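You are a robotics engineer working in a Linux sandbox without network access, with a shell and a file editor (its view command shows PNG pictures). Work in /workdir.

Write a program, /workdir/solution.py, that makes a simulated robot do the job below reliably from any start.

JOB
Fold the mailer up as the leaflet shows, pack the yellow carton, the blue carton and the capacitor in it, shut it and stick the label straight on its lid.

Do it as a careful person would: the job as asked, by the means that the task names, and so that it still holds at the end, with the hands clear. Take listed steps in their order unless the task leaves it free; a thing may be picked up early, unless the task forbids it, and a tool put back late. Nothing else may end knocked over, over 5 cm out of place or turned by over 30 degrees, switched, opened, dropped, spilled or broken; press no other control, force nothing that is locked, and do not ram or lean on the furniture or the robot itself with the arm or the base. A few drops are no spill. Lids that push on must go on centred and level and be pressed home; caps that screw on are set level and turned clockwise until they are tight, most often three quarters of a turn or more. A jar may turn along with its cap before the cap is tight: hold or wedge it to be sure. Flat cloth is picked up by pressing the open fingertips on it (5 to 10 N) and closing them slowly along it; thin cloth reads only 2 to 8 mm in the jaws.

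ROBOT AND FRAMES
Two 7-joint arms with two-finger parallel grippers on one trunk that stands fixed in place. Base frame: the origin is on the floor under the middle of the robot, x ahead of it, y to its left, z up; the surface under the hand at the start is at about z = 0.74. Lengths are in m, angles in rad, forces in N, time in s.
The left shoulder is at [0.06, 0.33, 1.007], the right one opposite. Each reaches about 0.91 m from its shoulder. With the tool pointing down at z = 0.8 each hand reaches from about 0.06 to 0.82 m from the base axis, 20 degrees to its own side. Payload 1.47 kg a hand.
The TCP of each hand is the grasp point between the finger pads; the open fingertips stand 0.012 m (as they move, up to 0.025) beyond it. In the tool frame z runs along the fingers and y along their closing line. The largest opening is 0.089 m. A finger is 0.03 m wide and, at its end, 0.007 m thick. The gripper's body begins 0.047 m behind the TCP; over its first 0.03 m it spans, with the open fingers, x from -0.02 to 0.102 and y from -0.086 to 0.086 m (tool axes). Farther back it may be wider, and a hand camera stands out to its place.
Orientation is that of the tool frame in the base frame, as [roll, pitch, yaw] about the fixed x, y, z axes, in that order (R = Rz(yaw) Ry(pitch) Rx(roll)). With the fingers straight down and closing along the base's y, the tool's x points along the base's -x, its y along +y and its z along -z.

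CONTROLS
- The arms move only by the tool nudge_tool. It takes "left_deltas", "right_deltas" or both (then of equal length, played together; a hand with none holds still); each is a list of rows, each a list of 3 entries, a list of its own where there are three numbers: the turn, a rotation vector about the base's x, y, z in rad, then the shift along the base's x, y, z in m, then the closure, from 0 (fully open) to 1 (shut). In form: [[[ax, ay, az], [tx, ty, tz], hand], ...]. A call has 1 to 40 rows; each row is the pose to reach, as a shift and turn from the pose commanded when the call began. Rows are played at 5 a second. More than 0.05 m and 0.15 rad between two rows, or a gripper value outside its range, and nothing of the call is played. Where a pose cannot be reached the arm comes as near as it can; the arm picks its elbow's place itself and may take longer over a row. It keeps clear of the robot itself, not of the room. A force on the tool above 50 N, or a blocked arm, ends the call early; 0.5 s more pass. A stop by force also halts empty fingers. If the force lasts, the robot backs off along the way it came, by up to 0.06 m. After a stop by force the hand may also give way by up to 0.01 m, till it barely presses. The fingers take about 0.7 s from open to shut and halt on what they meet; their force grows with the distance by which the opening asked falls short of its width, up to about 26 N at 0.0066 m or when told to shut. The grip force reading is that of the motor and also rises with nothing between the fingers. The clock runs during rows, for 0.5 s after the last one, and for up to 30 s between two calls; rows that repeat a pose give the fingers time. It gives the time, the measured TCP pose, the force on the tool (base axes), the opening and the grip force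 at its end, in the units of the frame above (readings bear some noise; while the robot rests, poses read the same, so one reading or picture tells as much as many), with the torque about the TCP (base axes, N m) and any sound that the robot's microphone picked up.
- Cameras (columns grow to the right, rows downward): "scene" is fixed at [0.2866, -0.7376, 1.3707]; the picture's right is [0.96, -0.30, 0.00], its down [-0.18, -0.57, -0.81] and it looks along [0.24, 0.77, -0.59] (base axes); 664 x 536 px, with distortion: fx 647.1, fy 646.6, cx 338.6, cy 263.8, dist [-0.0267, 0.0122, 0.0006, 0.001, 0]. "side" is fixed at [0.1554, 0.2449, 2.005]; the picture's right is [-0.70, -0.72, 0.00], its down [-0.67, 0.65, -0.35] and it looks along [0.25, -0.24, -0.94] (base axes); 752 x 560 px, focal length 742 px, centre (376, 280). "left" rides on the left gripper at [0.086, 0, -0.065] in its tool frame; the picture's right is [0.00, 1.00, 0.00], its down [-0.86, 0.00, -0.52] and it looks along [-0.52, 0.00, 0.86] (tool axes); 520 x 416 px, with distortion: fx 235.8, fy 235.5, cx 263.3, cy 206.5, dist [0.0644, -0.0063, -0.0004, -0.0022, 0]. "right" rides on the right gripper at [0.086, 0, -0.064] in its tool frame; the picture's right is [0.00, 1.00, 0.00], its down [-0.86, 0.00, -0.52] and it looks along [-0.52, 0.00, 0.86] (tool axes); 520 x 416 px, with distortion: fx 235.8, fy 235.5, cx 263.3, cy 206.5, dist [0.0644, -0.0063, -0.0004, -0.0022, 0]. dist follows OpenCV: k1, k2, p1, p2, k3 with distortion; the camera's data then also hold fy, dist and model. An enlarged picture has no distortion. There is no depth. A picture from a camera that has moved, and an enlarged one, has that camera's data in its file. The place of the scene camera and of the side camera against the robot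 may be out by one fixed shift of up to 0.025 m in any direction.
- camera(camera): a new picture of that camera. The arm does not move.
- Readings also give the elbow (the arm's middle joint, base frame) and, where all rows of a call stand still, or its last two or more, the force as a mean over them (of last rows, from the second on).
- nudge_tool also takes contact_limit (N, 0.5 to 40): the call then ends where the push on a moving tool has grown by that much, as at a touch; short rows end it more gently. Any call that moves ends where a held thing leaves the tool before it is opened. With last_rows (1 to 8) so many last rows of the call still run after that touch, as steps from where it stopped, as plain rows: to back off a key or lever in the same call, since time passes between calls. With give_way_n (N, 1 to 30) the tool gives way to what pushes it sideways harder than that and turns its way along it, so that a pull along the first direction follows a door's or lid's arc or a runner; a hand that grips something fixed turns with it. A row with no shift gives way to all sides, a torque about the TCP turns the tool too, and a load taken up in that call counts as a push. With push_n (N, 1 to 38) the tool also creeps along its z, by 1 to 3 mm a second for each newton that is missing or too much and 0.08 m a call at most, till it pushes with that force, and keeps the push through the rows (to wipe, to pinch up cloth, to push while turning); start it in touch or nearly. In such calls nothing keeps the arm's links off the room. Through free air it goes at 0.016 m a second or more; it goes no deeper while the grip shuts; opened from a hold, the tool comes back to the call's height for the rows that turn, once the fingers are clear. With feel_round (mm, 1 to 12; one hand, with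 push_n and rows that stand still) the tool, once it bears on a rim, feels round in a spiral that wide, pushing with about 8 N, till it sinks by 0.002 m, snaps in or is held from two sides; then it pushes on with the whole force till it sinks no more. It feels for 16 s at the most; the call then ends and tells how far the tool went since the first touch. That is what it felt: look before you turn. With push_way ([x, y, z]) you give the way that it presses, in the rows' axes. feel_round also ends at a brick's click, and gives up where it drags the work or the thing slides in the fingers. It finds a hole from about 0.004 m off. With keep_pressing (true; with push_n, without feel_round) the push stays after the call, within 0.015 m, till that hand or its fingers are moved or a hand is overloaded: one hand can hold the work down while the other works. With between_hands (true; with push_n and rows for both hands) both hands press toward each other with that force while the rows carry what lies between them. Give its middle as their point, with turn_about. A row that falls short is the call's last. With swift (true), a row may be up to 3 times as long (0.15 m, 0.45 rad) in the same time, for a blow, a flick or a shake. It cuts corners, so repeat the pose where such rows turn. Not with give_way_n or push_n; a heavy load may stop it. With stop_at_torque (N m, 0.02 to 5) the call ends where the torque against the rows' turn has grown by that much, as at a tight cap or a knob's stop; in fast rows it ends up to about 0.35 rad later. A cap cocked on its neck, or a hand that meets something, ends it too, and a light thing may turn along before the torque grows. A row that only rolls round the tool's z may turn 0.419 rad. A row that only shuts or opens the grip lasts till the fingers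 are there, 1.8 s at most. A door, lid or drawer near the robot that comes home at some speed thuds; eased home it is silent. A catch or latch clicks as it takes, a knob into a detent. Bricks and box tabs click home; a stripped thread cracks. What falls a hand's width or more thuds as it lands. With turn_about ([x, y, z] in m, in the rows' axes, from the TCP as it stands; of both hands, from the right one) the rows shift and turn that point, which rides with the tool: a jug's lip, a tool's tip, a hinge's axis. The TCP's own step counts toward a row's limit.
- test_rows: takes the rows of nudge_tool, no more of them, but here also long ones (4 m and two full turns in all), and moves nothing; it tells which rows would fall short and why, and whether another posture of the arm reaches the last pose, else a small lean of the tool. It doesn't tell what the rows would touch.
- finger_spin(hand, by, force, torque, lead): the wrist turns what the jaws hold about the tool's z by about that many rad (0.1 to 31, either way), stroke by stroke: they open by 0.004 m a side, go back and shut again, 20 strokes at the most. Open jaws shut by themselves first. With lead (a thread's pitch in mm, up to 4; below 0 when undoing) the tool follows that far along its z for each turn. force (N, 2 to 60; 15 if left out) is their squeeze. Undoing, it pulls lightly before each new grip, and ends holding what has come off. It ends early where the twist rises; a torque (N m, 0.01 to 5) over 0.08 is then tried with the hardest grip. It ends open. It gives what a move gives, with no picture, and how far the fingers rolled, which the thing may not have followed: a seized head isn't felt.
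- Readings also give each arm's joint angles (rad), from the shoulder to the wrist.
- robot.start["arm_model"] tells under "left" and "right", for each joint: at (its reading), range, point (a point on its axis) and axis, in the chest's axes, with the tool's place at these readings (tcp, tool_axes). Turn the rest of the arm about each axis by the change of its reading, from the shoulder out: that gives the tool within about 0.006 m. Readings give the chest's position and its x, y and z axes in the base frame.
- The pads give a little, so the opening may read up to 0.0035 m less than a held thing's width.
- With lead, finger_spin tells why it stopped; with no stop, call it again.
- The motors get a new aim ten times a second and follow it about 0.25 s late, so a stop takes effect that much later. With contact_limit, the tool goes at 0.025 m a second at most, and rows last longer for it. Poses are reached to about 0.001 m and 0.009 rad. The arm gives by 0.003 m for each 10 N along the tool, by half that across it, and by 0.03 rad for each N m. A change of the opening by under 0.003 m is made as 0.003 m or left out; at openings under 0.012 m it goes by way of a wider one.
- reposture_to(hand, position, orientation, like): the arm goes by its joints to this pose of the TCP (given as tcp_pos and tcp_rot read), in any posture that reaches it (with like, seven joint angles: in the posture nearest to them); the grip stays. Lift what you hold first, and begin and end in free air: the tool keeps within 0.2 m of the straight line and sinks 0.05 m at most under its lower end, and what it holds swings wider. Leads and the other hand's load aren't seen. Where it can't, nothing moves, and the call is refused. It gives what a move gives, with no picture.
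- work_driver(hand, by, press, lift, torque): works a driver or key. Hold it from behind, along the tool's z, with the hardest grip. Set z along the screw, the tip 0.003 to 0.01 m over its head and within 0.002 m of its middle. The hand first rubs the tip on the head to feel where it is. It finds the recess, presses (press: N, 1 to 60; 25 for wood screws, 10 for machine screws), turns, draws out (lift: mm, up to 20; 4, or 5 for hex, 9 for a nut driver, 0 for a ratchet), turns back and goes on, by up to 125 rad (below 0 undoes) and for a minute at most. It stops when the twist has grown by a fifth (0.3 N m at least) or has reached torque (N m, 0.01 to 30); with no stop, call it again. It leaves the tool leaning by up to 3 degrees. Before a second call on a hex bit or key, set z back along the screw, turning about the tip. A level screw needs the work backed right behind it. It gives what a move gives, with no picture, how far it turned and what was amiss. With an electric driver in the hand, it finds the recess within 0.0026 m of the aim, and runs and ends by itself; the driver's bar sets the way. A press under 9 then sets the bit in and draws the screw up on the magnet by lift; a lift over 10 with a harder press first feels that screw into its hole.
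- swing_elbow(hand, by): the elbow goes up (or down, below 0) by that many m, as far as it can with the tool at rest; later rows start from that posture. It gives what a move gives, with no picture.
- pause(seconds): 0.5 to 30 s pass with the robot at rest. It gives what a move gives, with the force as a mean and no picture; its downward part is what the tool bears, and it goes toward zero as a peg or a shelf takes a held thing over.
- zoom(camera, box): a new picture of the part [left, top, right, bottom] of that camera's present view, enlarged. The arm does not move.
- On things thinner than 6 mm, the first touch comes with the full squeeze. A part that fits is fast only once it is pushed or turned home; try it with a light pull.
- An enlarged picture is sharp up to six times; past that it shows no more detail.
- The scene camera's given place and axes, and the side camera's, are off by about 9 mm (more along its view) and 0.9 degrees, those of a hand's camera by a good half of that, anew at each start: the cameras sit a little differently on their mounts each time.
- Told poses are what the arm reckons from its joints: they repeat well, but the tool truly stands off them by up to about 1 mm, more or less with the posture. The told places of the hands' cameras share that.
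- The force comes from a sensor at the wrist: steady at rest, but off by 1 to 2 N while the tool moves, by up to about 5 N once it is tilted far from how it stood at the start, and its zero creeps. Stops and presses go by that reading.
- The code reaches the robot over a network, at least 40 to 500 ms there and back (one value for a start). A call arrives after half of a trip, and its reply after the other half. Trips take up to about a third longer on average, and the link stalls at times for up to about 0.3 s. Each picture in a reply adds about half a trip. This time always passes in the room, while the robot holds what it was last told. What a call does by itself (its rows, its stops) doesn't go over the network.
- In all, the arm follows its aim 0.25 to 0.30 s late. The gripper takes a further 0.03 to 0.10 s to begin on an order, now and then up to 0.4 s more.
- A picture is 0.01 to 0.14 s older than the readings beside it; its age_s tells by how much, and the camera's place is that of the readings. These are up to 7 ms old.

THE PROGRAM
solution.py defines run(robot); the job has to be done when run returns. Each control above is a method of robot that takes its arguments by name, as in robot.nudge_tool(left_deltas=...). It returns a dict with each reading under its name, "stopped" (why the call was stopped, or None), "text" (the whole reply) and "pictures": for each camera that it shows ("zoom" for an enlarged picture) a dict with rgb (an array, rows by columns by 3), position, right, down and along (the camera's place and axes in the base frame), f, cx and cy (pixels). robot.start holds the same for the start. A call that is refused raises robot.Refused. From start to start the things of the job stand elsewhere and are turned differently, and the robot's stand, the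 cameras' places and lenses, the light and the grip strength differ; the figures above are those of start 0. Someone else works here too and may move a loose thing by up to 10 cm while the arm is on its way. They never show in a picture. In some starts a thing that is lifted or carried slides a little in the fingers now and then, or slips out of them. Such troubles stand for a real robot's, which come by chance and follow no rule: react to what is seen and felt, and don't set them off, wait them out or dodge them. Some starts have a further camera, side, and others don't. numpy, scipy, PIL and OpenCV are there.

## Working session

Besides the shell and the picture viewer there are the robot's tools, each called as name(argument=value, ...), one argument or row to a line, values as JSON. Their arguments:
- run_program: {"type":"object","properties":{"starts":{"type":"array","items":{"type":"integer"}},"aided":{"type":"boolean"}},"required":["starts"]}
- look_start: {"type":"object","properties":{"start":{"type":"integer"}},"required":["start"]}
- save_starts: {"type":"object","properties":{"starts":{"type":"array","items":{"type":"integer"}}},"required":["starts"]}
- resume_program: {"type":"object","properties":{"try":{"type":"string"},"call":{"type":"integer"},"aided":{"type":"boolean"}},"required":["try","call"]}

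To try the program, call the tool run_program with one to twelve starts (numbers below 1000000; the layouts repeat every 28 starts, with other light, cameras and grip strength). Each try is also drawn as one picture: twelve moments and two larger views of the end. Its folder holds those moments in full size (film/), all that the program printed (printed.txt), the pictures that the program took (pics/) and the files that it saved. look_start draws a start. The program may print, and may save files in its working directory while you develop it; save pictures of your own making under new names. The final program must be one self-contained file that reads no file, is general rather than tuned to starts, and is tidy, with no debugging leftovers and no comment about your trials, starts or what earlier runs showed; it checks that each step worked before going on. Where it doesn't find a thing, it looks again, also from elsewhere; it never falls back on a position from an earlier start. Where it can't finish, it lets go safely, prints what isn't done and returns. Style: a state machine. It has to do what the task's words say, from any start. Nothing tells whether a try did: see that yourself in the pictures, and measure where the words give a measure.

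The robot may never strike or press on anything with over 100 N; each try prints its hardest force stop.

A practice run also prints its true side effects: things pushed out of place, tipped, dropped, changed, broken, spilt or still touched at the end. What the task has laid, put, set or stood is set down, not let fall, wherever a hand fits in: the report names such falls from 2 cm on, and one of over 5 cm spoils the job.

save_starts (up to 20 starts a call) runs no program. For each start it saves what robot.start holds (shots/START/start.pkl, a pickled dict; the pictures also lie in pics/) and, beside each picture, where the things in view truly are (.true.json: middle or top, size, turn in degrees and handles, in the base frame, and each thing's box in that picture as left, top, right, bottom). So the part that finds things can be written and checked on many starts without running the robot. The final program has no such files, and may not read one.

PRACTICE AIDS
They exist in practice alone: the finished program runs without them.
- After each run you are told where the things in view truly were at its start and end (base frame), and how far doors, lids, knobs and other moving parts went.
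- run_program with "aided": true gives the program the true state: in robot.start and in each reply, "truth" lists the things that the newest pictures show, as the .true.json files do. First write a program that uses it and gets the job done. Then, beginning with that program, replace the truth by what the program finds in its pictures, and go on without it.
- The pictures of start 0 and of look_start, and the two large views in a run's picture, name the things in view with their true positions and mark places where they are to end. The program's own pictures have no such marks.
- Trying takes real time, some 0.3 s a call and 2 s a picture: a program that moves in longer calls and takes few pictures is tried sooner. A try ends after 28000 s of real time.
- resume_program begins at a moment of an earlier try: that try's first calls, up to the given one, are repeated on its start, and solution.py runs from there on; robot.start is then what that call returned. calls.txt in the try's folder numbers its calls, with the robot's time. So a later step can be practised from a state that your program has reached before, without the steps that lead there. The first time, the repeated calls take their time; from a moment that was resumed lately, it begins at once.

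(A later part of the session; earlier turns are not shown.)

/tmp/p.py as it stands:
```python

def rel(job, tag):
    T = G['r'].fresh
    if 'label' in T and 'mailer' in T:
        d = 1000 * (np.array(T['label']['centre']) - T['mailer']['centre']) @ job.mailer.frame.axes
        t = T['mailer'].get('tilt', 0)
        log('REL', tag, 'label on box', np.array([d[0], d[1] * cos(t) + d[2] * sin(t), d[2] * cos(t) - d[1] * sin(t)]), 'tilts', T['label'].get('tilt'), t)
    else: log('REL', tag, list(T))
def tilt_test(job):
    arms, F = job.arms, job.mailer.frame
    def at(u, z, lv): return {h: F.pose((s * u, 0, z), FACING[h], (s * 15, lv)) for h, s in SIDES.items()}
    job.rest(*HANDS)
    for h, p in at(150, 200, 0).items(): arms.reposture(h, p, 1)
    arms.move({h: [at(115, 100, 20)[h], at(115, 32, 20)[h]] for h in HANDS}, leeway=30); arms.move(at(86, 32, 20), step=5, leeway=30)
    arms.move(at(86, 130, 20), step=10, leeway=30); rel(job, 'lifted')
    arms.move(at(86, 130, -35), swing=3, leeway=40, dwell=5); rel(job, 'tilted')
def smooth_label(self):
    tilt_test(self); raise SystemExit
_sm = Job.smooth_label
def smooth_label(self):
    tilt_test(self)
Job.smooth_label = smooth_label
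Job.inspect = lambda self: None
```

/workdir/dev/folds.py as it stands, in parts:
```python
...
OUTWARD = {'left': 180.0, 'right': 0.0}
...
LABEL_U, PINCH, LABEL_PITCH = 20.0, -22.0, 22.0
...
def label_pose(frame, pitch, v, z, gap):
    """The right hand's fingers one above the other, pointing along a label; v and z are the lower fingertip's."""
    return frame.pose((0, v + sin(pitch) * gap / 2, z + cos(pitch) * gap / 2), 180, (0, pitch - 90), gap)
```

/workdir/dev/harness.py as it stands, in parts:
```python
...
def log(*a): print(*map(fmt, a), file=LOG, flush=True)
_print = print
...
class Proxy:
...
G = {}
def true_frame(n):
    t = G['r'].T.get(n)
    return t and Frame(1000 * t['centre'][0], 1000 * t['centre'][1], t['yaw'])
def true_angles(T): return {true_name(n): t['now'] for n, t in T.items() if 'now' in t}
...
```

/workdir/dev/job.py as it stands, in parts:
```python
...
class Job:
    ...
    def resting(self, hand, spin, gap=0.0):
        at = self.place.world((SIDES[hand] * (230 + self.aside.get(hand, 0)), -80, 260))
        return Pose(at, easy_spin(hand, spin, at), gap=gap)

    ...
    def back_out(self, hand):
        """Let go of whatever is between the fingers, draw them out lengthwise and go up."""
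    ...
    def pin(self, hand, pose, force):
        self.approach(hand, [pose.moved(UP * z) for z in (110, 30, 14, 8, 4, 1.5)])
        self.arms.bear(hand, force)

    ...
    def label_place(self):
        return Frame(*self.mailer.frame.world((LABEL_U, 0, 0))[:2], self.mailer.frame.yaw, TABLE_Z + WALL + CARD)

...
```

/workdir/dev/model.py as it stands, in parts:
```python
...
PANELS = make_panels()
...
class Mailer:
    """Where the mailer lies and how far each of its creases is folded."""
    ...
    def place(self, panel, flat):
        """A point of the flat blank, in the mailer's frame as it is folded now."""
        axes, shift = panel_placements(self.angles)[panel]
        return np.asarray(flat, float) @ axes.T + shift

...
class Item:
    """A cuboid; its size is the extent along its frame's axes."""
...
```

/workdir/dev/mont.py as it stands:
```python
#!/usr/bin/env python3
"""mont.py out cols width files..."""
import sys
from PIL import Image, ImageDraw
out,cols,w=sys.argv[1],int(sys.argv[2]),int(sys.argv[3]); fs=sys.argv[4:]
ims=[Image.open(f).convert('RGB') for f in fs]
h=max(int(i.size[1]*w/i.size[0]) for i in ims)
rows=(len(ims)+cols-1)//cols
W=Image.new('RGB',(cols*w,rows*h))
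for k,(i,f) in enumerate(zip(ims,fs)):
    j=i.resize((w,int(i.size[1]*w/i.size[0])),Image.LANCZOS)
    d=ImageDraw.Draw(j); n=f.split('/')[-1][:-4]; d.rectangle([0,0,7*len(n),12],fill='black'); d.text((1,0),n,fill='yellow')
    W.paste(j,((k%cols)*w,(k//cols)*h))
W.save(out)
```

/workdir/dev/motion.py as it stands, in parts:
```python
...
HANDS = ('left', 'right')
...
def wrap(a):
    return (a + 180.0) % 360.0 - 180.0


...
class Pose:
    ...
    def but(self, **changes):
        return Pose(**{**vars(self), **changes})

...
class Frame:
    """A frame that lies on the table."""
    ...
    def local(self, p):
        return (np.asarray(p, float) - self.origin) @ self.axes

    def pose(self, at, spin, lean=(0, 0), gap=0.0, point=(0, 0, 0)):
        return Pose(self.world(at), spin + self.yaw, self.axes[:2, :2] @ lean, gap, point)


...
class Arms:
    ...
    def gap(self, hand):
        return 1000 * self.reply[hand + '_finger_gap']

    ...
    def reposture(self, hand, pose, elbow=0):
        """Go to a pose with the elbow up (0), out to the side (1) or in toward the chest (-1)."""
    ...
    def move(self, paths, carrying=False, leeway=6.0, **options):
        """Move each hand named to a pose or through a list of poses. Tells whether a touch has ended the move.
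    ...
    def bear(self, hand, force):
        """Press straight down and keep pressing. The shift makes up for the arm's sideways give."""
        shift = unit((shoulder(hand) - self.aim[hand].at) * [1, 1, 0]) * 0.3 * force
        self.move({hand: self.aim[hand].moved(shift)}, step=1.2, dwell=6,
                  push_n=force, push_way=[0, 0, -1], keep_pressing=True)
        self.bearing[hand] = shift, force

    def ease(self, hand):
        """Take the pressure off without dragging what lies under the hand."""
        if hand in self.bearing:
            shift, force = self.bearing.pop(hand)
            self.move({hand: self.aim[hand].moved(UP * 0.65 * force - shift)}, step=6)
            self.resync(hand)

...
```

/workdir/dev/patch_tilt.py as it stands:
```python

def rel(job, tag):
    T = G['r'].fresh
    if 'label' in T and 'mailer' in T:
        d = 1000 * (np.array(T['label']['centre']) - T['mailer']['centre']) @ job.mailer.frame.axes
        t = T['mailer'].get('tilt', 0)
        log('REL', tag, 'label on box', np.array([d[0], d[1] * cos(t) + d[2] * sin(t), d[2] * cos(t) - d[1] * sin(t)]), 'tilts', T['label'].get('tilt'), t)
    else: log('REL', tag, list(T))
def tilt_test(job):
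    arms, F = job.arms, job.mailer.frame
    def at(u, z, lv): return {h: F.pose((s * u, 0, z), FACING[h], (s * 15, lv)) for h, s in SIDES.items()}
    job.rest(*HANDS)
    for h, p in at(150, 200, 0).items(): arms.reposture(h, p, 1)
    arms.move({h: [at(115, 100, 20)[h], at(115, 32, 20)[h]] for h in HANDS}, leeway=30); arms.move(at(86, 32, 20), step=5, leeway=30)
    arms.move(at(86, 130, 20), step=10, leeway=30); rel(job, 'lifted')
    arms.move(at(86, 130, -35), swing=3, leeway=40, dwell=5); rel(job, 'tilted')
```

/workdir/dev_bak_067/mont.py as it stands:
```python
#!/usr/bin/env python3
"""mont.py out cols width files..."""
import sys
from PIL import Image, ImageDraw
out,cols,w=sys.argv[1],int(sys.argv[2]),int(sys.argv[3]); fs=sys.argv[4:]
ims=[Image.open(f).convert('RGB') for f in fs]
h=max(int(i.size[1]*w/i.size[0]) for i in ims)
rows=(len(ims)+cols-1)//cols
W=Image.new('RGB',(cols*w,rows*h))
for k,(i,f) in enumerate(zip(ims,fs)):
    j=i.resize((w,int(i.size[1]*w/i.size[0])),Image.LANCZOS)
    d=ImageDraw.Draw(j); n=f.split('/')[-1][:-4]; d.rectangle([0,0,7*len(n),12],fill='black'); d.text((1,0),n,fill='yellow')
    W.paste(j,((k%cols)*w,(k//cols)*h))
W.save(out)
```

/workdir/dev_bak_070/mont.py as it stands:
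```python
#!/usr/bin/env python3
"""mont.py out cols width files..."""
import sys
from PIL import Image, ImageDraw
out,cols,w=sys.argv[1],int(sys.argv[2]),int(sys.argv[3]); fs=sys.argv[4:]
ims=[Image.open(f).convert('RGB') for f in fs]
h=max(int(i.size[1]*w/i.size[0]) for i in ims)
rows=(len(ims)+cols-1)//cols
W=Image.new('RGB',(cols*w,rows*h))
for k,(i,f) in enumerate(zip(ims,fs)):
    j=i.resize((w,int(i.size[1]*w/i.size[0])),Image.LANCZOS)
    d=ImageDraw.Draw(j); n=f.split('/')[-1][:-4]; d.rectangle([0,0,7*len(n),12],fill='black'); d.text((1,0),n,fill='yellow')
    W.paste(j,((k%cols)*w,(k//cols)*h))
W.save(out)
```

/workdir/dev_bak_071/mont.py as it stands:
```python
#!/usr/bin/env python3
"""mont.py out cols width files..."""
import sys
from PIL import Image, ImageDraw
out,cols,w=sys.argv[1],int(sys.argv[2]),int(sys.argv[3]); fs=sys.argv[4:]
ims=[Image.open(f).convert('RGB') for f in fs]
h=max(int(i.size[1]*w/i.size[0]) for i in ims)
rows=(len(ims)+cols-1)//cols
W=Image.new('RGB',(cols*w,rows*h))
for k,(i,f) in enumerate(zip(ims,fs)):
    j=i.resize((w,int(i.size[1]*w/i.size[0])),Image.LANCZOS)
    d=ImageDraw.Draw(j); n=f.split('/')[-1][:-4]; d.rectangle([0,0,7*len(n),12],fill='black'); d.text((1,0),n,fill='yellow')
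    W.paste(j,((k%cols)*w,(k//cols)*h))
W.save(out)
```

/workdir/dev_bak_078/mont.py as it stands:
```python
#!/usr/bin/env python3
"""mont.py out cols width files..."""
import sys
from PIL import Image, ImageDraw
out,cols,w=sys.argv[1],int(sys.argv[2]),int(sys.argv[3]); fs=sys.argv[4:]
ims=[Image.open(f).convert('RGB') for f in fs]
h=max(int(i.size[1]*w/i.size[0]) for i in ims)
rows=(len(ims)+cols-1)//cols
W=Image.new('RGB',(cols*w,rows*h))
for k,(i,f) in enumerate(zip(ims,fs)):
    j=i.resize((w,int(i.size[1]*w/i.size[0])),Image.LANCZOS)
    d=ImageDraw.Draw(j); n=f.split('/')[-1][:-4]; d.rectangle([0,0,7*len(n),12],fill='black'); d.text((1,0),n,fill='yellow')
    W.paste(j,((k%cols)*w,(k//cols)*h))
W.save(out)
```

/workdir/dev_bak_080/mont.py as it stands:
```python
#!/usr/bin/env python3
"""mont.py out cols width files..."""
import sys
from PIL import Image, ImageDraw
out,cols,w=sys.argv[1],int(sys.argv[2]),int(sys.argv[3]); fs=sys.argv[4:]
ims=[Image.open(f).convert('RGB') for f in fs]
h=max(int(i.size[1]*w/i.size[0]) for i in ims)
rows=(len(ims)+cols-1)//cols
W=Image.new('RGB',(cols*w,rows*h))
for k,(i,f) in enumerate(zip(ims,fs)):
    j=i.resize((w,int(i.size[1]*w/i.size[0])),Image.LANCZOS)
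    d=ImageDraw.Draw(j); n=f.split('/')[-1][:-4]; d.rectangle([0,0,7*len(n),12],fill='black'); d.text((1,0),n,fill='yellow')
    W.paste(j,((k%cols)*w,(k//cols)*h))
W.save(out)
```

```bash
cd /workdir; sed 's/ J\[[^]]*\]//g' runs/094_start137/log.txt | cut -c1-260 | tail -32; ls runs/089_start179; sed 's/ J\[[^]]*\]//g' runs/089_start179/log.txt | cut -c1-200 | head -30; sed -n 470,500p runs/088_start179/calls.txt
```

```text
== stick call 399 t911 real22 J [79,-34,-52,125,-27,79,128] [-3,11,2,162,12,-61,-92]
  . 401 t915 stick_label r [19.7,-22,146.7] [0.4,1.7,0.5] g0.4 | LAB [19.2,-4.5,135] yaw1 tilt 46 
  . 402 t919 stick_label r [20,-22.3,70.6] [0.6,1.8,0.5] g0.4 | LAB [20,-1.4,64] yaw1 tilt 13 
  . 403 t922 view_from l [54.4,-22.2,198] [0.3,0.3,-0.4] g0.0 | 
  laid 404 sup 1.00 [-0.2,1.1,0.2,16.1] true [0,-1.4,0.7]
  . 406 t928 pin l [20.4,19.5,64.5] [0.3,0.1,-0.1] g0.0 | 
  . 407 t931 bear l [19.9,18.7,60.4] [-0.1,-0.9,6.9] g0.0 | 
  . 408 t932 stick_label l [19.9,18.7,60.4] [-0,-0.8,7.3] g0.0 r [20.1,-22.3,75.1] [0.3,1.9,0.6] g10.0 | LAB [20,-1.4,63] yaw1 tilt 13 
  . 409 t935 stick_label l [19.9,18.7,60.4] [0,-0.7,7.3] g0.0 r [20.1,-51.1,75.6] [0.2,1.8,0.7] g10.0 | LAB [20,-1.4,60] yaw1 tilt 3 
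  . 410 t937 stick_label l [20,18.7,60.4] [0,-0.7,7.2] g0.0 r [19.5,-55.8,85.5] [0.5,2,0.5] g0.0 | LAB [20,-1.4,60] yaw1 tilt 3 
  . 411 t939 stick_label l [20,18.8,60.4] [-0.1,-0.7,7.3] g0.0 r [20.2,-22.6,68.8] [0.2,2.1,0.8] g0.0 | LAB [20,-1.4,60] yaw1 tilt 3 
  . 412 t941 bear l [20.1,18.7,60.4] [0.1,-0.5,7.1] g0.0 r [20.2,-23,67.8] [-0.5,1.9,5.6] g0.0 | 
  . 413 t942 ease l [20,19.5,60.9] [0.1,-0.3,0.5] g0.0 r [20.3,-23,67.8] [-0.5,1.6,6] g0.0 | 
  . 414 t943 back_out l [20,19.5,105.5] [0.3,0.2,-0.3] g0.0 r [20.3,-23,67.8] [-0.5,1.7,6] g0.0 | 
  . 415 t945 rise l [20.4,19.3,239.8] [0.3,0.1,-0.4] g0.0 r [20.3,-23,67.8] [-0.3,1.7,5.9] g0.0 | 
  . 416 t948 rest l [-229,-106.9,260.2] [0.3,0.2,-0.2] g0.0 r [20.7,-23.5,67.5] [1.4,1.2,6.5] g0.0 | 
  . 417 t949 ease r [20,-22.3,68.4] [0.5,2.1,0.8] g0.0 | 
  . 418 t951 stick_label r [19.9,-122.3,211.7] [0.3,2,0.8] g0.0 | LAB [20,-1.4,60] yaw1 tilt 3 
  . repo 419 r 0 [50,24,32,132,87,-78,-119] [10,-18,5,125,2,72,108] 5.3s
== smooth call 419 t957 real83 J [138,28,-134,125,20,76,83] [10,-18,5,125,2,72,108]
  . 420 t958 rest l [-228.8,-106.4,259.8] [0.1,0.3,-0.2] g0.0 r [230.2,-84.7,259.9] [0,0,0.3] g0.0 | 
  . repo 421 l 1 [138,28,-134,125,20,76,83] [117,-35,-90,113,-25,62,-147] 5.3s
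  . repo 422 r 1 [10,-17,5,125,1,72,108] [114,-36,-86,117,-26,60,-139] 5.7s
  . 423 t971 tilt_test l [-114.2,-0.4,31.4] [0.4,0,0.3] g0.0 r [115.4,-0.1,32.1] [-1.4,-0.5,0.2] g0.0 | 
  . 424 t973 tilt_test l [-97.1,2.3,32] [-16.8,-1.5,4.5] g0.0 r [96.7,3,31.6] [16.6,-2,5.5] g0.0 | M [-0.1,1.6,0.7] 
  . 425 t976 tilt_test l [-96.8,2.8,126.3] [-17,0,-0.7] g0.0 r [97.1,3.4,126.9] [16.1,-0.6,-0.8] g0.0 | M [0.9,1.7,0.7] 
REL lifted label on box [20,-0.1,59] tilts 3 0
  . 426 t981 tilt_test l [-97.4,2.3,127.5] [-15.6,-0.3,-1.4] g0.0 r [97.2,3.5,126.9] [15.3,1.9,-0.8] g0.0 | M [0.9,28.7,0.7] 
REL tilted label on box [20.3,-0.8,58.9] tilts 57 54
== inspect call 426 t981 real106 J [154,-6,-139,139,-78,-2,-89] [146,-6,-126,138,-84,5,-76]
!! The mailer is folded, packed, shut and labelled.
== end call 426 t981 real106
calls.txt
film
film.png
log.txt
pics
printed.txt
solution.py
start l[  9.1  28.  169.1][-0.4 -1.5  1.4] LAB [21.  -0.5 60. ] yaw-1 tilt 3 
{'name': 'label', 'centre': [0.526, 0.205, 0.8], 'size': [0.05, 0.068, 0.0], 'yaw': -87.0, 'tilt': 3, 'foot_top_z': [0.798, 0.802]}
hand rel label [-12.78198138  28.39599844 107.04141313]
 call l[  8.8 -11.5  61.8][-0.3 -1.3  1.2] LAB [23.2  2.4 60. ] yaw-1 tilt 3 
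 call l[ 27.9 -25.8  69. ][-0.9 -1.   2.2] LAB [23.2  2.4 60. ] yaw-1 tilt 3 
 call l[ 28.1 -26.2 128.7][-0.5 -1.6  1. ] LAB [23.2  2.4 60. ] yaw-1 tilt 3 
 call l[  9.1  28.3 168.3][ 0.  -1.4  1.4] LAB [23.2  2.4 60. ] yaw-1 tilt 3 
 call l[  8.2 -11.4  61.7][-0.2 -1.5  1.3] LAB [25.4  4.2 60. ] yaw-1 tilt 3 
 call l[ 27.5 -26.4  68.7][-0.3 -1.1  1.5] LAB [25.4  5.2 60. ] yaw-1 tilt 3 
 call l[ 28.  -25.8 128.3][-0.5 -1.5  1.6] LAB [25.4  5.2 60. ] yaw-1 tilt 3 
 call l[  9.6  28.6 168.3][ 0.  -1.3  1.2] LAB [25.4  5.2 60. ] yaw-1 tilt 3 
 call l[  8.5 -11.4  61.5][-0.3 -1.6  1.8] LAB [26.6  7.2 60. ] yaw-2 tilt 3 
 call l[ 27.6 -26.2  69. ][-0.7 -1.1  1.3] LAB [26.6  7.2 60. ] yaw-1 tilt 3 
 call l[ 29.2 -25.8 128.8][-0.3 -1.3  1.1] LAB [26.6  7.2 60. ] yaw-1 tilt 3 
 call l[  9.2  28.2 168.6][-0.7 -1.6  1.1] LAB [26.6  7.2 60. ] yaw-1 tilt 3 
 call l[  8.5 -12.   61.5][-0.4 -1.4  0.9] LAB [27.7  9.1 60. ] yaw-2 tilt 3 
 call l[ 27.9 -25.9  68.6][-0.4 -1.4  1.3] LAB [27.7  9.1 60. ] yaw-2 tilt 3 
 call l[ 28.4 -26.4 128.9][-0.3 -1.6  1.1] LAB [27.7  9.1 60. ] yaw-2 tilt 3 
 call l[  8.5  28.5 169. ][ 0.  -1.5  1.2] LAB [27.7  9.1 60. ] yaw-2 tilt 3 
470 1125.1 s nudge_tool
471 1126.6 s nudge_tool
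472 1126.8 s test_rows
473 1131.5 s nudge_tool
474 1135.2 s nudge_tool
475 1138.3 s nudge_tool
476 1138.5 s zoom
477 1138.8 s test_rows
478 1144.8 s nudge_tool
479 1147.1 s nudge_tool
480 1148.6 s nudge_tool
481 1151.5 s nudge_tool
482 1153.5 s nudge_tool
483 1155.4 s nudge_tool
484 1157.7 s nudge_tool
485 1158.8 s nudge_tool
486 1160.2 s nudge_tool
487 1161.9 s nudge_tool
488 1164.4 s nudge_tool
489 1165.5 s nudge_tool
490 1168.5 s nudge_tool
491 1171.2 s reposture_to
492 1174.3 s nudge_tool
493 1174.5 s zoom
494 1174.8 s test_rows
495 1179.4 s nudge_tool
496 1188.3 s nudge_tool
497 1193.7 s nudge_tool
498 1195.0 s nudge_tool
499 1196.7 s nudge_tool
500 1199.4 s nudge_tool
```

```bash
cd /workdir; cat runs/088_start179/printed.txt | head -20; for r in 090 091 092; do echo == $r; cut -c1-200 runs/${r}_start179/log.txt; done; sed -n 440,470p runs/088_start179/calls.txt | tr '\n' ';'; ls runs/088_start179/pics | tail -40 | tr '\n' ' '
```

```text
inspect: the label is not to be seen on the lid
peel: the label is not to be seen on its feeder
peel: the label is not to be seen on its feeder
peel: the label is not to be seen on its feeder
peel: the label is not to be seen on its feeder
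peel: the label is not to be seen on its feeder
peel: the label is not to be seen on its feeder
Not done: take the label off its feeder; stick the label straight on the lid; press the label down; see the lid shut and the label straight on it
== 090
start l[  9.1  28.  169.1][-0.4 -1.5  1.4] LAB [21.  -0.5 60. ] yaw-1 tilt 3 
start label-mailer [21. -0. 59.] dist 62.6 tilts 3 0 z 0.741
squeeze l[-98.    2.4  32.3][-1.7 16.6  4. ] r[97.5  5.2 31.6][  1.5 -18.    5. ] LAB [20.3  3.6 60. ] yaw0 tilt 3 
lifted label-mailer [21.  1. 58.] dist 61.7 tilts 3 1 z 0.837
lean 0 label-mailer [ 22. -22.  54.] dist 62.0 tilts 22 20 z 0.839
lean -20 label-mailer [ 23. -50.  34.] dist 64.3 tilts 42 39 z 0.844
lean -40 label-mailer [ 21. -58.  15.] dist 63.1 tilts 61 59 z 0.852
lean -60 label-mailer [ 22. -60.  -4.] dist 63.7 tilts 79 77 z 0.862
shaken label-mailer [ 22. -61.  -2.] dist 64.5 tilts 78 76 z 0.861
== 091
start l[  9.1  28.  169.1][-0.4 -1.5  1.4] LAB [21.  -0.5 60. ] yaw-1 tilt 3 
start label-mailer [21. -0. 59.] dist 62.6 tilts 3 0 z 0.741
dabbed label-mailer [21. -0. 59.] dist 62.6 tilts 3 0 z 0.741
squeeze l[-98.    1.5  32.3][-2.7 15.6  4. ] r[97.8  4.9 31.9][  0.3 -19.4   5.1] LAB [20.4  5.6 60. ] yaw0 tilt 3 
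lifted label-mailer [21. -0. 58.] dist 61.7 tilts 3 1 z 0.836
lean 0 label-mailer [ 22. -21.  54.] dist 61.7 tilts 22 20 z 0.839
lean -20 label-mailer [ 23. -49.  34.] dist 63.6 tilts 42 39 z 0.845
lean -40 label-mailer [ 22. -58.  16.] dist 63.8 tilts 60 58 z 0.853
lean -60 label-mailer [ 23. -60.  -3.] dist 64.0 tilts 79 76 z 0.864
shaken label-mailer [ 23. -60.  -2.] dist 64.0 tilts 77 75 z 0.863
== 092
start l[  9.1  28.  169.1][-0.4 -1.5  1.4] LAB [21.  -0.5 60. ] yaw-1 tilt 3 
start label-mailer [21. -0. 59.] dist 62.6 tilts 3 0 z 0.741
press l[18.6 -0.1 60.5][-0.1 -0.6  9.4] LAB [21.  -0.5 60. ] yaw-1 tilt 3 
press l[18.3  0.3 60.3][ 1.4 -1.  28.2] LAB [21.  -0.5 60. ] yaw-1 tilt 3 
press l[18.9 22.5 61.5][ 1.1 -1.2 19.2] LAB [21.  -0.5 60. ] yaw-1 tilt 3 
press l[ 17.5 -21.7  59.3][ 0.1  0.4 19. ] LAB [21.  -0.5 60. ] yaw-1 tilt 3 
pressed label-mailer [21. -0. 59.] dist 62.6 tilts 3 0 z 0.741
squeeze l[-97.4   1.1  32. ][-2.8 15.9  3.8] r[98.2  5.1 31.8][  1.2 -18.2   4.7] LAB [21.2  2.5 60. ] yaw0 tilt 3 
lifted label-mailer [21. -0. 58.] dist 61.7 tilts 3 1 z 0.837
lean -30 label-mailer [ 22. -55.  24.] dist 63.7 tilts 52 49 z 0.848
shaken label-mailer [ 22. -55.  25.] dist 64.1 tilts 51 48 z 0.847
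440 1061.4 s nudge_tool;441 1061.5 s zoom;442 1063.7 s nudge_tool;443 1065.8 s reposture_to;444 1066.0 s test_rows;445 1069.7 s nudge_tool;446 1071.8 s nudge_tool;447 1073.3 s nudge_tool;448 1078.1 s nudge_tool;449 1080.9 s nudge_tool;450 1082.3 s nudge_tool;451 1083.6 s nudge_tool;452 1084.9 s nudge_tool;453 1086.7 s nudge_tool;454 1088.6 s nudge_tool;455 1091.5 s nudge_tool;456 1093.2 s nudge_tool;457 1098.8 s nudge_tool;458 1099.0 s zoom;459 1099.2 s zoom;460 1102.9 s nudge_tool;461 1103.1 s zoom;462 1105.6 s nudge_tool;463 1106.7 s nudge_tool;464 1110.0 s reposture_to;465 1112.7 s reposture_to;466 1112.8 s test_rows;467 1116.0 s nudge_tool;468 1117.7 s nudge_tool;469 1121.0 s nudge_tool;470 1125.1 s nudge_tool;596_zoom.json 596_zoom.png 597_zoom.json 597_zoom.png 599_zoom.json 599_zoom.png 601_zoom.json 601_zoom.png 603_zoom.json 603_zoom.png 609_zoom.json 609_zoom.png 610_zoom.json 610_zoom.png 612_zoom.json 612_zoom.png 614_zoom.json 614_zoom.png 616_zoom.json 616_zoom.png 622_zoom.json 622_zoom.png 623_zoom.json 623_zoom.png 625_zoom.json 625_zoom.png 627_zoom.json 627_zoom.png 629_zoom.json 629_zoom.png 635_zoom.json 635_zoom.png 636_zoom.json 636_zoom.png 639_zoom.json 639_zoom.png 641_zoom.json 641_zoom.png 643_zoom.json 643_zoom.png 
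```

```bash
cd /workdir && ls runs/088_start179/pics | grep png | tr '\n' ' ' | tail -c 700; echo; ls runs/088_start179/film; cat runs/088_start179/pics/$(ls runs/088_start179/pics | grep json | tail -1)
```

```text
3_zoom.png 391_zoom.png 394_zoom.png 405_zoom.png 407_zoom.png 408_zoom.png 411_zoom.png 413_zoom.png 415_zoom.png 423_zoom.png 435_zoom.png 448_zoom.png 458_zoom.png 471_zoom.png 484_zoom.png 496_zoom.png 514_zoom.png 515_zoom.png 517_zoom.png 533_zoom.png 550_zoom.png 560_zoom.png 561_zoom.png 563_zoom.png 569_zoom.png 570_zoom.png 572_zoom.png 574_zoom.png 576_zoom.png 582_zoom.png 583_zoom.png 585_zoom.png 587_zoom.png 589_zoom.png 596_zoom.png 597_zoom.png 599_zoom.png 601_zoom.png 603_zoom.png 609_zoom.png 610_zoom.png 612_zoom.png 614_zoom.png 616_zoom.png 622_zoom.png 623_zoom.png 625_zoom.png 627_zoom.png 629_zoom.png 635_zoom.png 636_zoom.png 639_zoom.png 641_zoom.png 643_zoom.png 
00_0s.png
01_43s.png
02_90s.png
03_133s.png
04_200s.png
05_325s.png
06_455s.png
07_703s.png
08_823s.png
09_969s.png
10_1195s.png
11_1340s.png
{"position": [0.4817, -0.2207, 1.021], "right": [-0.6438, -0.7409, -0.1915], "down": [-0.7651, 0.6188, 0.1781], "along": [-0.0135, 0.2612, -0.9652], "f": 330.5, "cx": 258.8, "cy": 277.7, "age_s": 0.118}
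```

```bash
cd /workdir && P=runs/088_start179/pics; python3 dev/mont.py v/m.png 3 500 $P/496_zoom.png $P/514_zoom.png $P/517_zoom.png $P/533_zoom.png $P/550_zoom.png $P/560_zoom.png $P/563_zoom.png runs/088_start179/film/10_1195s.png runs/088_start179/film/11_1340s.png
```

```text
(no output)
```

View /workdir/v/m.png

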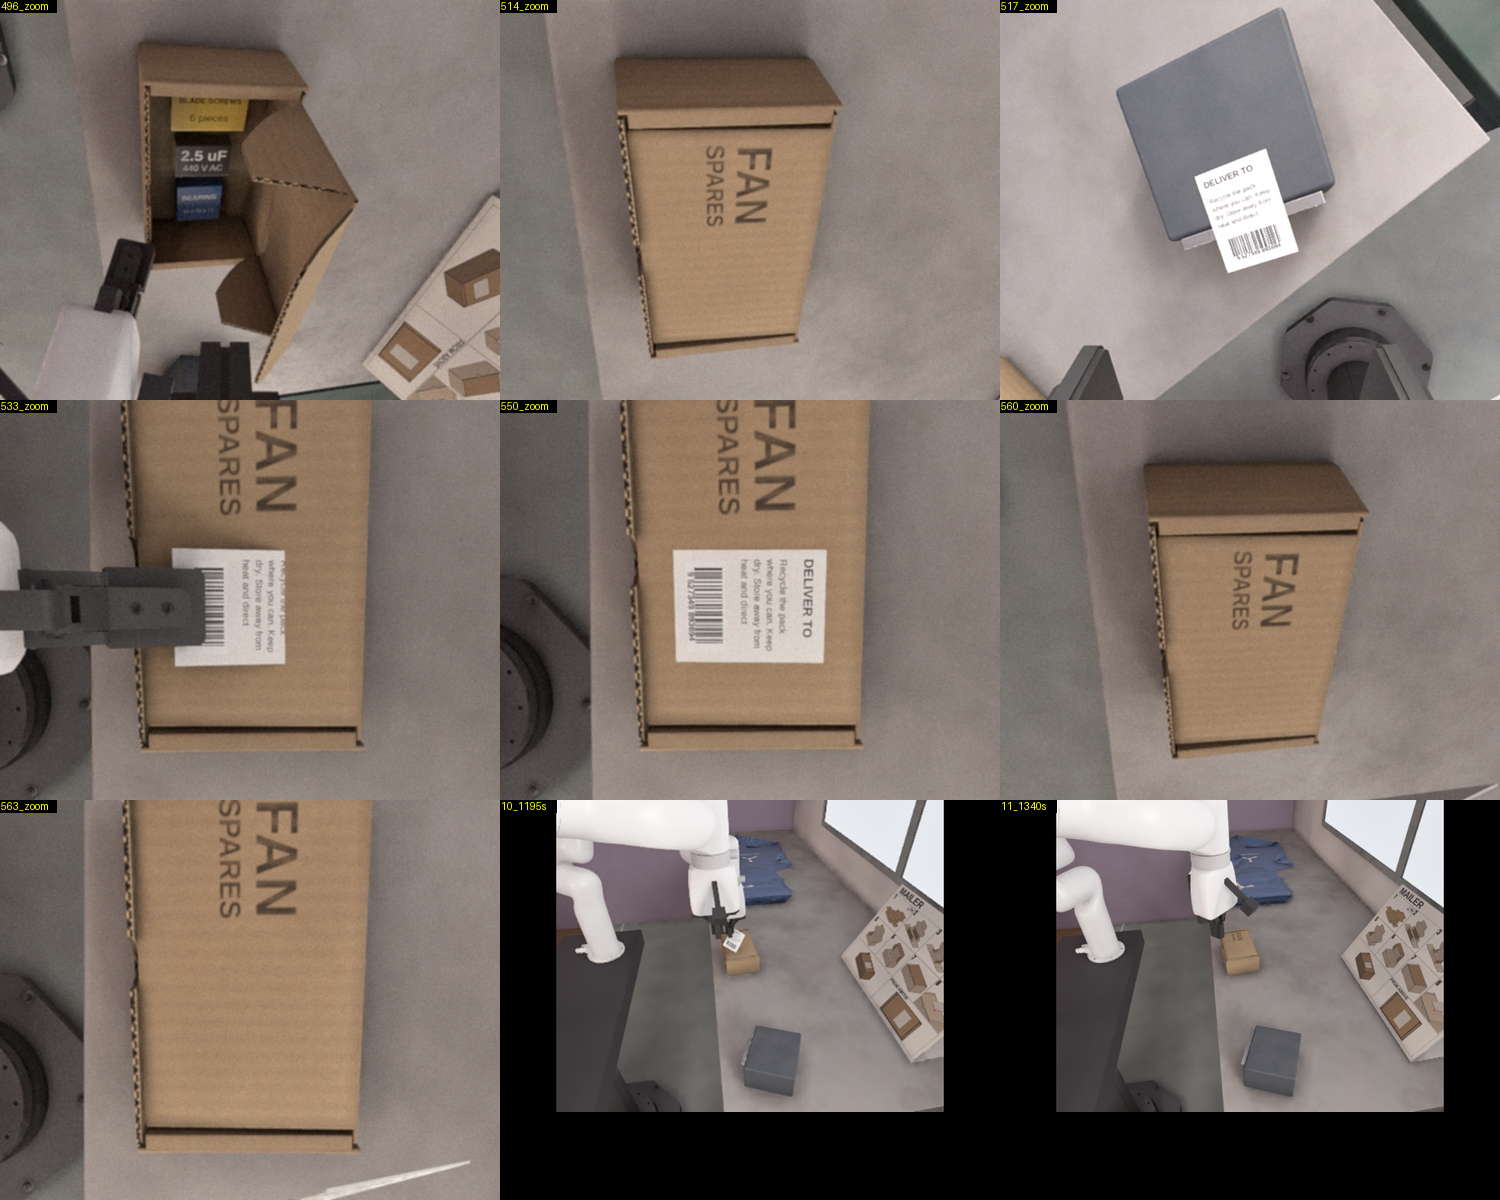

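```bash
cd /workdir && cat dev/motion.py | sed -n 1,309p
```

```text
"""Folds a mailer, packs three things in it, shuts it and sticks a label on its lid.

The job is a state machine (STATES and Job, at the end). Before it come the means that it uses:
moving the arms, a model of the mailer, finding things with the hands' cameras, planning the room
on the table, and the hands' poses for each fold.
"""
import re

import cv2
import numpy as np
from scipy.spatial.transform import Rotation

# Lengths are in mm and angles in degrees; metres and radians appear only at the robot's interface.
HANDS = ('left', 'right')
SIDES = {'left': -1, 'right': 1}
OTHER = {'left': 'right', 'right': 'left'}
TABLE_Z = 740.0
FULL_GAP = 89.0
UP = np.array([0.0, 0.0, 1.0])
LEFT_TOOL, TOUCHED = 'left the tool', 'as much as was asked'


def sin(a):
    return np.sin(np.radians(a))


def cos(a):
    return np.cos(np.radians(a))


def wrap(a):
    return (a + 180.0) % 360.0 - 180.0


def unit(v):
    v = np.asarray(v, float)
    return v / np.linalg.norm(v)


def level(bearing):
    """The horizontal unit vector with this bearing."""
    return np.array([cos(bearing), sin(bearing)])


def turn(vector):
    """Rotation matrix of a rotation vector in degrees."""
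    return cv2.Rodrigues(np.radians(np.asarray(vector, float)))[0]


def yaw_matrix(a):
    return np.array([[cos(a), -sin(a), 0.0], [sin(a), cos(a), 0.0], [0.0, 0.0, 1.0]])


def tip_reach(gap):
    """How far the fingertips stand beyond the TCP at this opening."""
    return np.sqrt(55.0 ** 2 - (gap / 2 - 9.0) ** 2) - 29.9


def spin_and_lean(axes, near):
    """Splits a hand's orientation into its lean and the spin that lies closest to `near`."""
    back = -axes[:, 2]
    lean = back[:2] / max(np.hypot(*back[:2]), 1e-9) * np.degrees(np.arccos(np.clip(back[2], -1, 1)))
    upright = turn([lean[1], -lean[0], 0]) @ axes
    return near + wrap(np.degrees(np.arctan2(upright[1, 0], upright[0, 0])) - near), lean


class Pose:
    """A hand's pose: where its working point is, how it is turned and how far it is open.

    spin is the bearing of the hand's camera and is not wrapped, so that it also tells which way
    round the wrist has to roll. lean is the tilt of the hand's body, as a horizontal vector.
    point is the working point in tool axes, from the middle between the fingertips.
    """

    def __init__(self, at, spin, lean=(0, 0), gap=0.0, point=(0, 0, 0)):
        self.at = np.array(at, float)
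        self.spin = float(spin)
        self.lean = np.array(lean, float)
        self.gap = float(gap)
        self.point = np.array(point, float)

    @property
    def axes(self):
        return turn([-self.lean[1], self.lean[0], 0]) @ yaw_matrix(self.spin) @ np.diag([1.0, -1.0, -1.0])

    @property
    def tcp(self):
        return self.at - self.axes @ (self.point + UP * tip_reach(self.gap))

    def but(self, **changes):
        return Pose(**{**vars(self), **changes})

    def moved(self, shift):
        return self.but(at=self.at + shift)

    def about(self, point):
        """The same pose, described by another working point."""
        return self.but(at=self.at + self.axes @ (np.asarray(point) - self.point), point=point)

    def turned(self, vector, centre):
        """The pose swung by a rotation vector round a point."""
        spin, lean = spin_and_lean(turn(vector) @ self.axes, self.spin)
        return self.but(at=centre + turn(vector) @ (self.at - centre), spin=spin, lean=lean)

    def toward(self, other, share):
        return Pose(**{k: v + (getattr(other, k) - v) * share for k, v in vars(self).items()})


class Frame:
    """A frame that lies on the table."""

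    def __init__(self, x, y, yaw, z=TABLE_Z):
        self.origin = np.array([x, y, z], float)
        self.yaw = wrap(float(yaw))
        self.axes = yaw_matrix(yaw)

    def world(self, p):
        return self.origin + np.asarray(p, float) @ self.axes.T

    def local(self, p):
        return (np.asarray(p, float) - self.origin) @ self.axes

    def pose(self, at, spin, lean=(0, 0), gap=0.0, point=(0, 0, 0)):
        return Pose(self.world(at), spin + self.yaw, self.axes[:2, :2] @ lean, gap, point)


class Setback(Exception):
    """A step has not gone as it should. `redo` names an earlier state to go back to."""

    def __init__(self, reason, redo=None):
        super().__init__(reason)
        self.redo = redo


class OutOfReach(Setback):
    """An arm does not get to a pose from the posture that it is in."""


def check(condition, complaint, redo=None):
    if not condition:
        raise Setback(complaint, redo)


def shoulder(hand):
    return np.array([60.0, -330.0 * SIDES[hand], 1007.0])


def heading(hand, point):
    way = point - shoulder(hand)
    return np.degrees(np.arctan2(way[..., 1], way[..., 0]))


def overreach(hand, tip, pointing):
    """By how much a fingertip's place and direction lie beyond what the arm reaches with ease."""
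    wrist = tip - 271 * pointing - shoulder(hand)
    along = (wrist * pointing).sum(-1)
    across = np.sqrt(np.maximum((wrist ** 2).sum(-1) - along ** 2, 0))
    return np.maximum(np.hypot(along, across - 76) - 622, 0)


def within_reach(hand, pose):
    """The pose, drawn toward the shoulder if the arm would be stretched there."""
    tip = pose.about((0, 0, 0)).at
    inward = unit((shoulder(hand) - tip) * [1, 1, 0])
    return pose.moved(inward * 1.3 * overreach(hand, tip - 15 * inward, pose.axes[:, 2]))


def easy_spin(hand, spin, at, limit=150.0):
    """The spin nearest to this one that keeps the wrist's roll away from its stops."""
    middle = heading(hand, at)
    return float(np.clip(spin, middle - limit, middle + limit))


class Arms:
    """Moves the two hands through lists of poses and keeps the latest readings."""

    def __init__(self, robot):
        self.robot = robot
        self.reply = robot.start
        self.aim, self.bearing, self.clicks = {}, {}, 0
        for hand in HANDS:
            self.aim[hand] = self.measured(hand)

    def gap(self, hand):
        return 1000 * self.reply[hand + '_finger_gap']

    def force(self, hand):
        return np.array(self.reply.get(hand + '_mean force', self.reply[hand + '_force']))

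    def measured(self, hand):
        axes = Rotation.from_euler('xyz', self.reply[hand + '_tcp_rot']).as_matrix()
        tcp = 1000 * np.array(self.reply[hand + '_tcp_pos'])
        near = heading(hand, tcp) - SIDES[hand] * np.degrees(self.reply[hand + '_joint angles'][6])
        gap = np.clip(self.gap(hand), 0, FULL_GAP)
        return Pose(tcp + axes[:, 2] * tip_reach(gap), *spin_and_lean(axes, near), gap)

    def resync(self, hand):
        """Take the measured pose as the commanded one, keeping the opening that was asked for."""
        old, now = self.aim[hand], self.measured(hand)
        tip = now.tcp + now.axes[:, 2] * tip_reach(old.gap)
        self.aim[hand] = now.but(at=tip, gap=old.gap).about(old.point)

    def awkward(self, hand, elbow):
        """Whether the shoulder has wound itself up, or the elbow is not on the side that is wanted."""
        swing, raised, twist = np.degrees(self.reply[hand + '_joint angles'][:3])
        return max(abs(swing - 20), abs(twist)) > 105 or elbow != 0 and elbow * sin(raised) * sin(twist) < 0.3

    def reposture(self, hand, pose, elbow=0):
        """Go to a pose with the elbow up (0), out to the side (1) or in toward the chest (-1)."""
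        way, s = heading(hand, pose.at), SIDES[hand]
        like = [s * way + 70 * elbow, -15 - 25 * abs(elbow), -55 * elbow, 124, -32 * elbow, 77,
                s * (way - pose.spin) + 28 * elbow]
        try:
            self.reply = self.robot.reposture_to(
                hand=hand, position=(pose.tcp / 1000).tolist(), like=np.radians(like).tolist(),
                orientation=Rotation.from_matrix(pose.axes).as_euler('xyz').tolist())
        except self.robot.Refused:
            return
        self.resync(hand)
        check(not self.reply['stopped'], self.reply['stopped'])

    def rows(self, paths, step, swing):
        here = {hand: self.aim[hand] for hand in paths}
        rows = {hand: [] for hand in paths}
        for k in range(max(map(len, paths.values()))):
            goal = {hand: path[min(k, len(path) - 1)] for hand, path in paths.items()}
            count = 1
            for hand, b in goal.items():
                a = here[hand] = here[hand].about(b.point)
                angle = abs(b.spin - a.spin) + np.linalg.norm(b.lean - a.lean)
                way = np.linalg.norm(b.at - a.at) + np.radians(angle) * np.linalg.norm(b.tcp - b.at)
                only_rolls = np.linalg.norm(b.tcp - a.tcp) + np.linalg.norm(b.lean - a.lean) < 1e-3
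                count = max(count, abs(b.spin - a.spin) / 23 if only_rolls else max(way / step, angle / swing))
            count = int(np.ceil(count - 1e-6))
            for hand, b in goal.items():
                rows[hand] += [here[hand].toward(b, (i + 1) / count) for i in range(count)]
            here = goal
        return rows

    def deltas(self, hand, poses):
        start = self.aim[hand]
        return [[Rotation.from_matrix(p.axes @ start.axes.T).as_rotvec().tolist(),
                 ((p.tcp - start.tcp) / 1000).tolist(), float(np.clip(1 - p.gap / FULL_GAP, 0, 1))] for p in poses]

    def attempt(self, paths, step=36.0, swing=8.0, dwell=1, **options):
        """Play a list of poses for each hand named. Gives the reason of a stop and the rows that are left."""
        rows = self.rows(paths, step, swing)
        count = max(map(len, rows.values()))
        for k in range(0, count + dwell, 40):
            part = {hand: (r + r[-1:] * dwell)[k:k + 40] for hand, r in rows.items()}
            self.reply = self.robot.nudge_tool(**{h + '_deltas': self.deltas(h, r) for h, r in part.items()}, **options)
            self.aim.update({hand: r[-1] for hand, r in part.items()})
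            self.clicks += self.reply['text'].count('click')
            stop = self.reply['stopped'] or ' '.join(re.findall(r'.*short by.*', self.reply['text']))
            if stop:
                row = re.search(r'row (\d+)', stop)
                done = min(k + (int(row.group(1)) if row else 1), count) - 1
                self.aim.update({hand: r[done] for hand, r in rows.items()})
                for hand in HANDS:
                    if hand + ' hand' in stop or self.reply['stopped'] and (hand in paths or LEFT_TOOL not in stop):
                        self.resync(hand)
                return stop, {hand: r[done + (not self.reply['stopped']):] for hand, r in rows.items()}
        return None, {}

    def move(self, paths, carrying=False, leeway=6.0, **options):
        """Move each hand named to a pose or through a list of poses. Tells whether a touch has ended the move.

        Any other stop is a setback, but for card that slips off an empty hand, or a row short by under `leeway`.
        """
        paths = {hand: path if isinstance(path, list) else [path] for hand, path in paths.items()}
        for _ in range(16):
            if not paths:
                return False
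            stop, paths = self.attempt(paths, **options)
            if not stop or TOUCHED in stop:
                return bool(stop)
            if self.reply['stopped'] and (carrying or LEFT_TOOL not in stop):
                self.bearing.clear()
                break
            if any(max(1000 * float(way), 60 * float(angle)) > leeway
                   for way, angle in re.findall(r'short by ([\d.]+) m and ([\d.]+) rad', stop)):
                break
            if not all(paths.values()):
                return False
        raise Setback(stop) if self.reply['stopped'] else OutOfReach(stop)

    def misses(self, hand, poses):
        """How many steps of a path the arm would fall short of, from the posture that it is in."""
        rows = self.rows({hand: poses}, 900, 100)[hand]
        rows = [rows[k] for k in np.unique(np.linspace(0, len(rows) - 1, 40).round().astype(int))]
        text = self.robot.test_rows(**{hand + '_deltas': self.deltas(hand, rows)})['text']
        return sum(len(numbers.split(',')) for numbers in re.findall(r'fall short: row ([\d, ]+)', text))

    def bear(self, hand, force):
        """Press straight down and keep pressing. The shift makes up for the arm's sideways give."""
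        shift = unit((shoulder(hand) - self.aim[hand].at) * [1, 1, 0]) * 0.3 * force
        self.move({hand: self.aim[hand].moved(shift)}, step=1.2, dwell=6,
                  push_n=force, push_way=[0, 0, -1], keep_pressing=True)
        self.bearing[hand] = shift, force

    def ease(self, hand):
        """Take the pressure off without dragging what lies under the hand."""
        if hand in self.bearing:
            shift, force = self.bearing.pop(hand)
            self.move({hand: self.aim[hand].moved(UP * 0.65 * force - shift)}, step=6)
            self.resync(hand)

    def wait(self, seconds):
        self.reply = self.robot.pause(seconds=seconds)
```

```bash
cd /workdir && grep -n "LABEL\|def label_pose" -A0 dev/folds.py; sed -n '/def label_pose/,$p' dev/folds.py; sed -n '/def fit_laid_label/,/^def /p' dev/vision.py; cat dev/build.py
```

```text
9:LABEL_U, PINCH, LABEL_PITCH = 20.0, -22.0, 22.0
--
168:def label_pose(frame, pitch, v, z, gap):
def label_pose(frame, pitch, v, z, gap):
    """The right hand's fingers one above the other, pointing along a label; v and z are the lower fingertip's."""
    return frame.pose((0, v + sin(pitch) * gap / 2, z + cos(pitch) * gap / 2), 180, (0, pitch - 90), gap)
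def fit_laid_label(view, place, raised):
    """Fits a label on the lid whose near end is raised by that much. Its far end counts for no more than itself.

    The values are its shift across and along its place, its turn, and where its far end is seen.
    """
    def image_of(values):
        u, v, askew, far = values
        corners = np.array([(s * 25.0, *end) for s in (-1, 1) for end in ((v - 34, raised), (far, 0))])
        return [[view.project(place.world(corners @ yaw_matrix(askew).T + (u, 0, 0)))]]

    return Fit('label', [view], image_of, [0, 0, 0, 34 - 1.8 * raised], [6, 6, 6, 8]).scan((1.0, 0.5, 0.25)).refine()


def calibrate(views, mailer):
#!/usr/bin/env python3
"""build.py [final] [stop=STATE] [fails=N] [resume=path/state_NAME_CALL.pkl] -> solution.py"""
import sys,os,base64,zlib
os.chdir('/workdir'); o=dict(a.split('=',1) if '=' in a else (a,1) for a in sys.argv[1:])
s=''.join(open('dev/%s.py'%f).read() for f in ('motion','model','vision','plan','folds','job'))
if 'final' not in o:
    first,blob='survey','None'
    if 'resume' in o:
        first=o.get('first') or ' '.join(os.path.basename(o['resume'])[:-4].split('_')[1:-1])
        blob='__import__("zlib").decompress(__import__("base64").b64decode(%r))'%base64.b64encode(zlib.compress(open(o['resume'],'rb').read())).decode()
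    s+=open('dev/harness.py').read()+'\nSTOP=%r; MAXFAIL=%d; FIRST=%r\nRESUME=%s\n'%(o.get('stop'),int(o.get('fails',0)),first,blob)
    if 'patch' in o: s+=open(o['patch']).read()
open('solution.py','w').write(s); compile(s,'solution.py','exec'); print(len(s.split('\n')),'lines')
```

```bash
cd /workdir && cat dev/patch_tilt.py > dev/patch_truth.py && cat >> dev/patch_truth.py <<'E'
def truth_job(robot):
    r = G['r'] = Proxy(robot); G['t0'] = time.time()
    job = G['job'] = Job(r)
    r.camera(camera='scene'); r.camera(camera='left')
    job.place = true_frame('mailer'); job.mailer = Mailer(job.place, {n: 90 for n in PANELS if n != 'base'})
    t = r.T['label']; job.label = Item(Frame(1000 * t['centre'][0], 1000 * t['centre'][1], t['yaw'], 816), (50.0, 68.0, 0.0))
    for h in HANDS: job.arms.aim[h] = job.arms.aim[h].but(gap=0)
    log('start', true_angles(r.T), r.T['label'], *[job.place.local(job.arms.aim[h].at) for h in HANDS], job.arms.gap('right'))
    return job
def run(robot):
    job = truth_job(robot)
    try: body(job)
    except Halt: pass
    except Exception: log(traceback.format_exc()); _print(traceback.format_exc()[-500:])
    log('== end call', G['r'].calls)
E
cat dev/patch_truth.py > /tmp/p.py; cat >> /tmp/p.py <<'E'
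def body(self):
    arms = self.arms; aim = self.label_place(); self.hold = 'right', 'label'
    def lay(v, z, gap=0):
        p = label_pose(aim, LABEL_PITCH, PINCH + v, z, gap); s = arms.aim['right'].spin
        return p.but(spin=s + wrap(p.spin - s))
    self.pin('left', self.label_place().pose((0, 20, 1), OUTWARD['left']), 7); rel(self, 'pinned')
    arms.move({'right': lay(-2, 8.5, 10)}, dwell=3); rel(self, 'opened')
    arms.move({'right': lay(-30, 9.5, 10)}, step=3); rel(self, 'withdrawn')
    arms.move({'right': [lay(-34, 24, 10), lay(-34, 24)]}, step=12, dwell=3)
    self.hold = None
    arms.move({'right': [lay(0, 24), lay(0, 12), lay(0, 7)]}, step=12)
    arms.bear('right', 6)
    self.back_out('left')
    arms.ease('right')
    arms.move({'right': [lay(0, 24), lay(-100, 150)]}, step=20, leeway=40); rel(self, 'left alone')
    arms.reposture('right', self.resting('right', aim.yaw + OUTWARD['right']))
    tilt_test(self)
E
python3 dev/build.py patch=/tmp/p.py
```

```text
2286 lines
```

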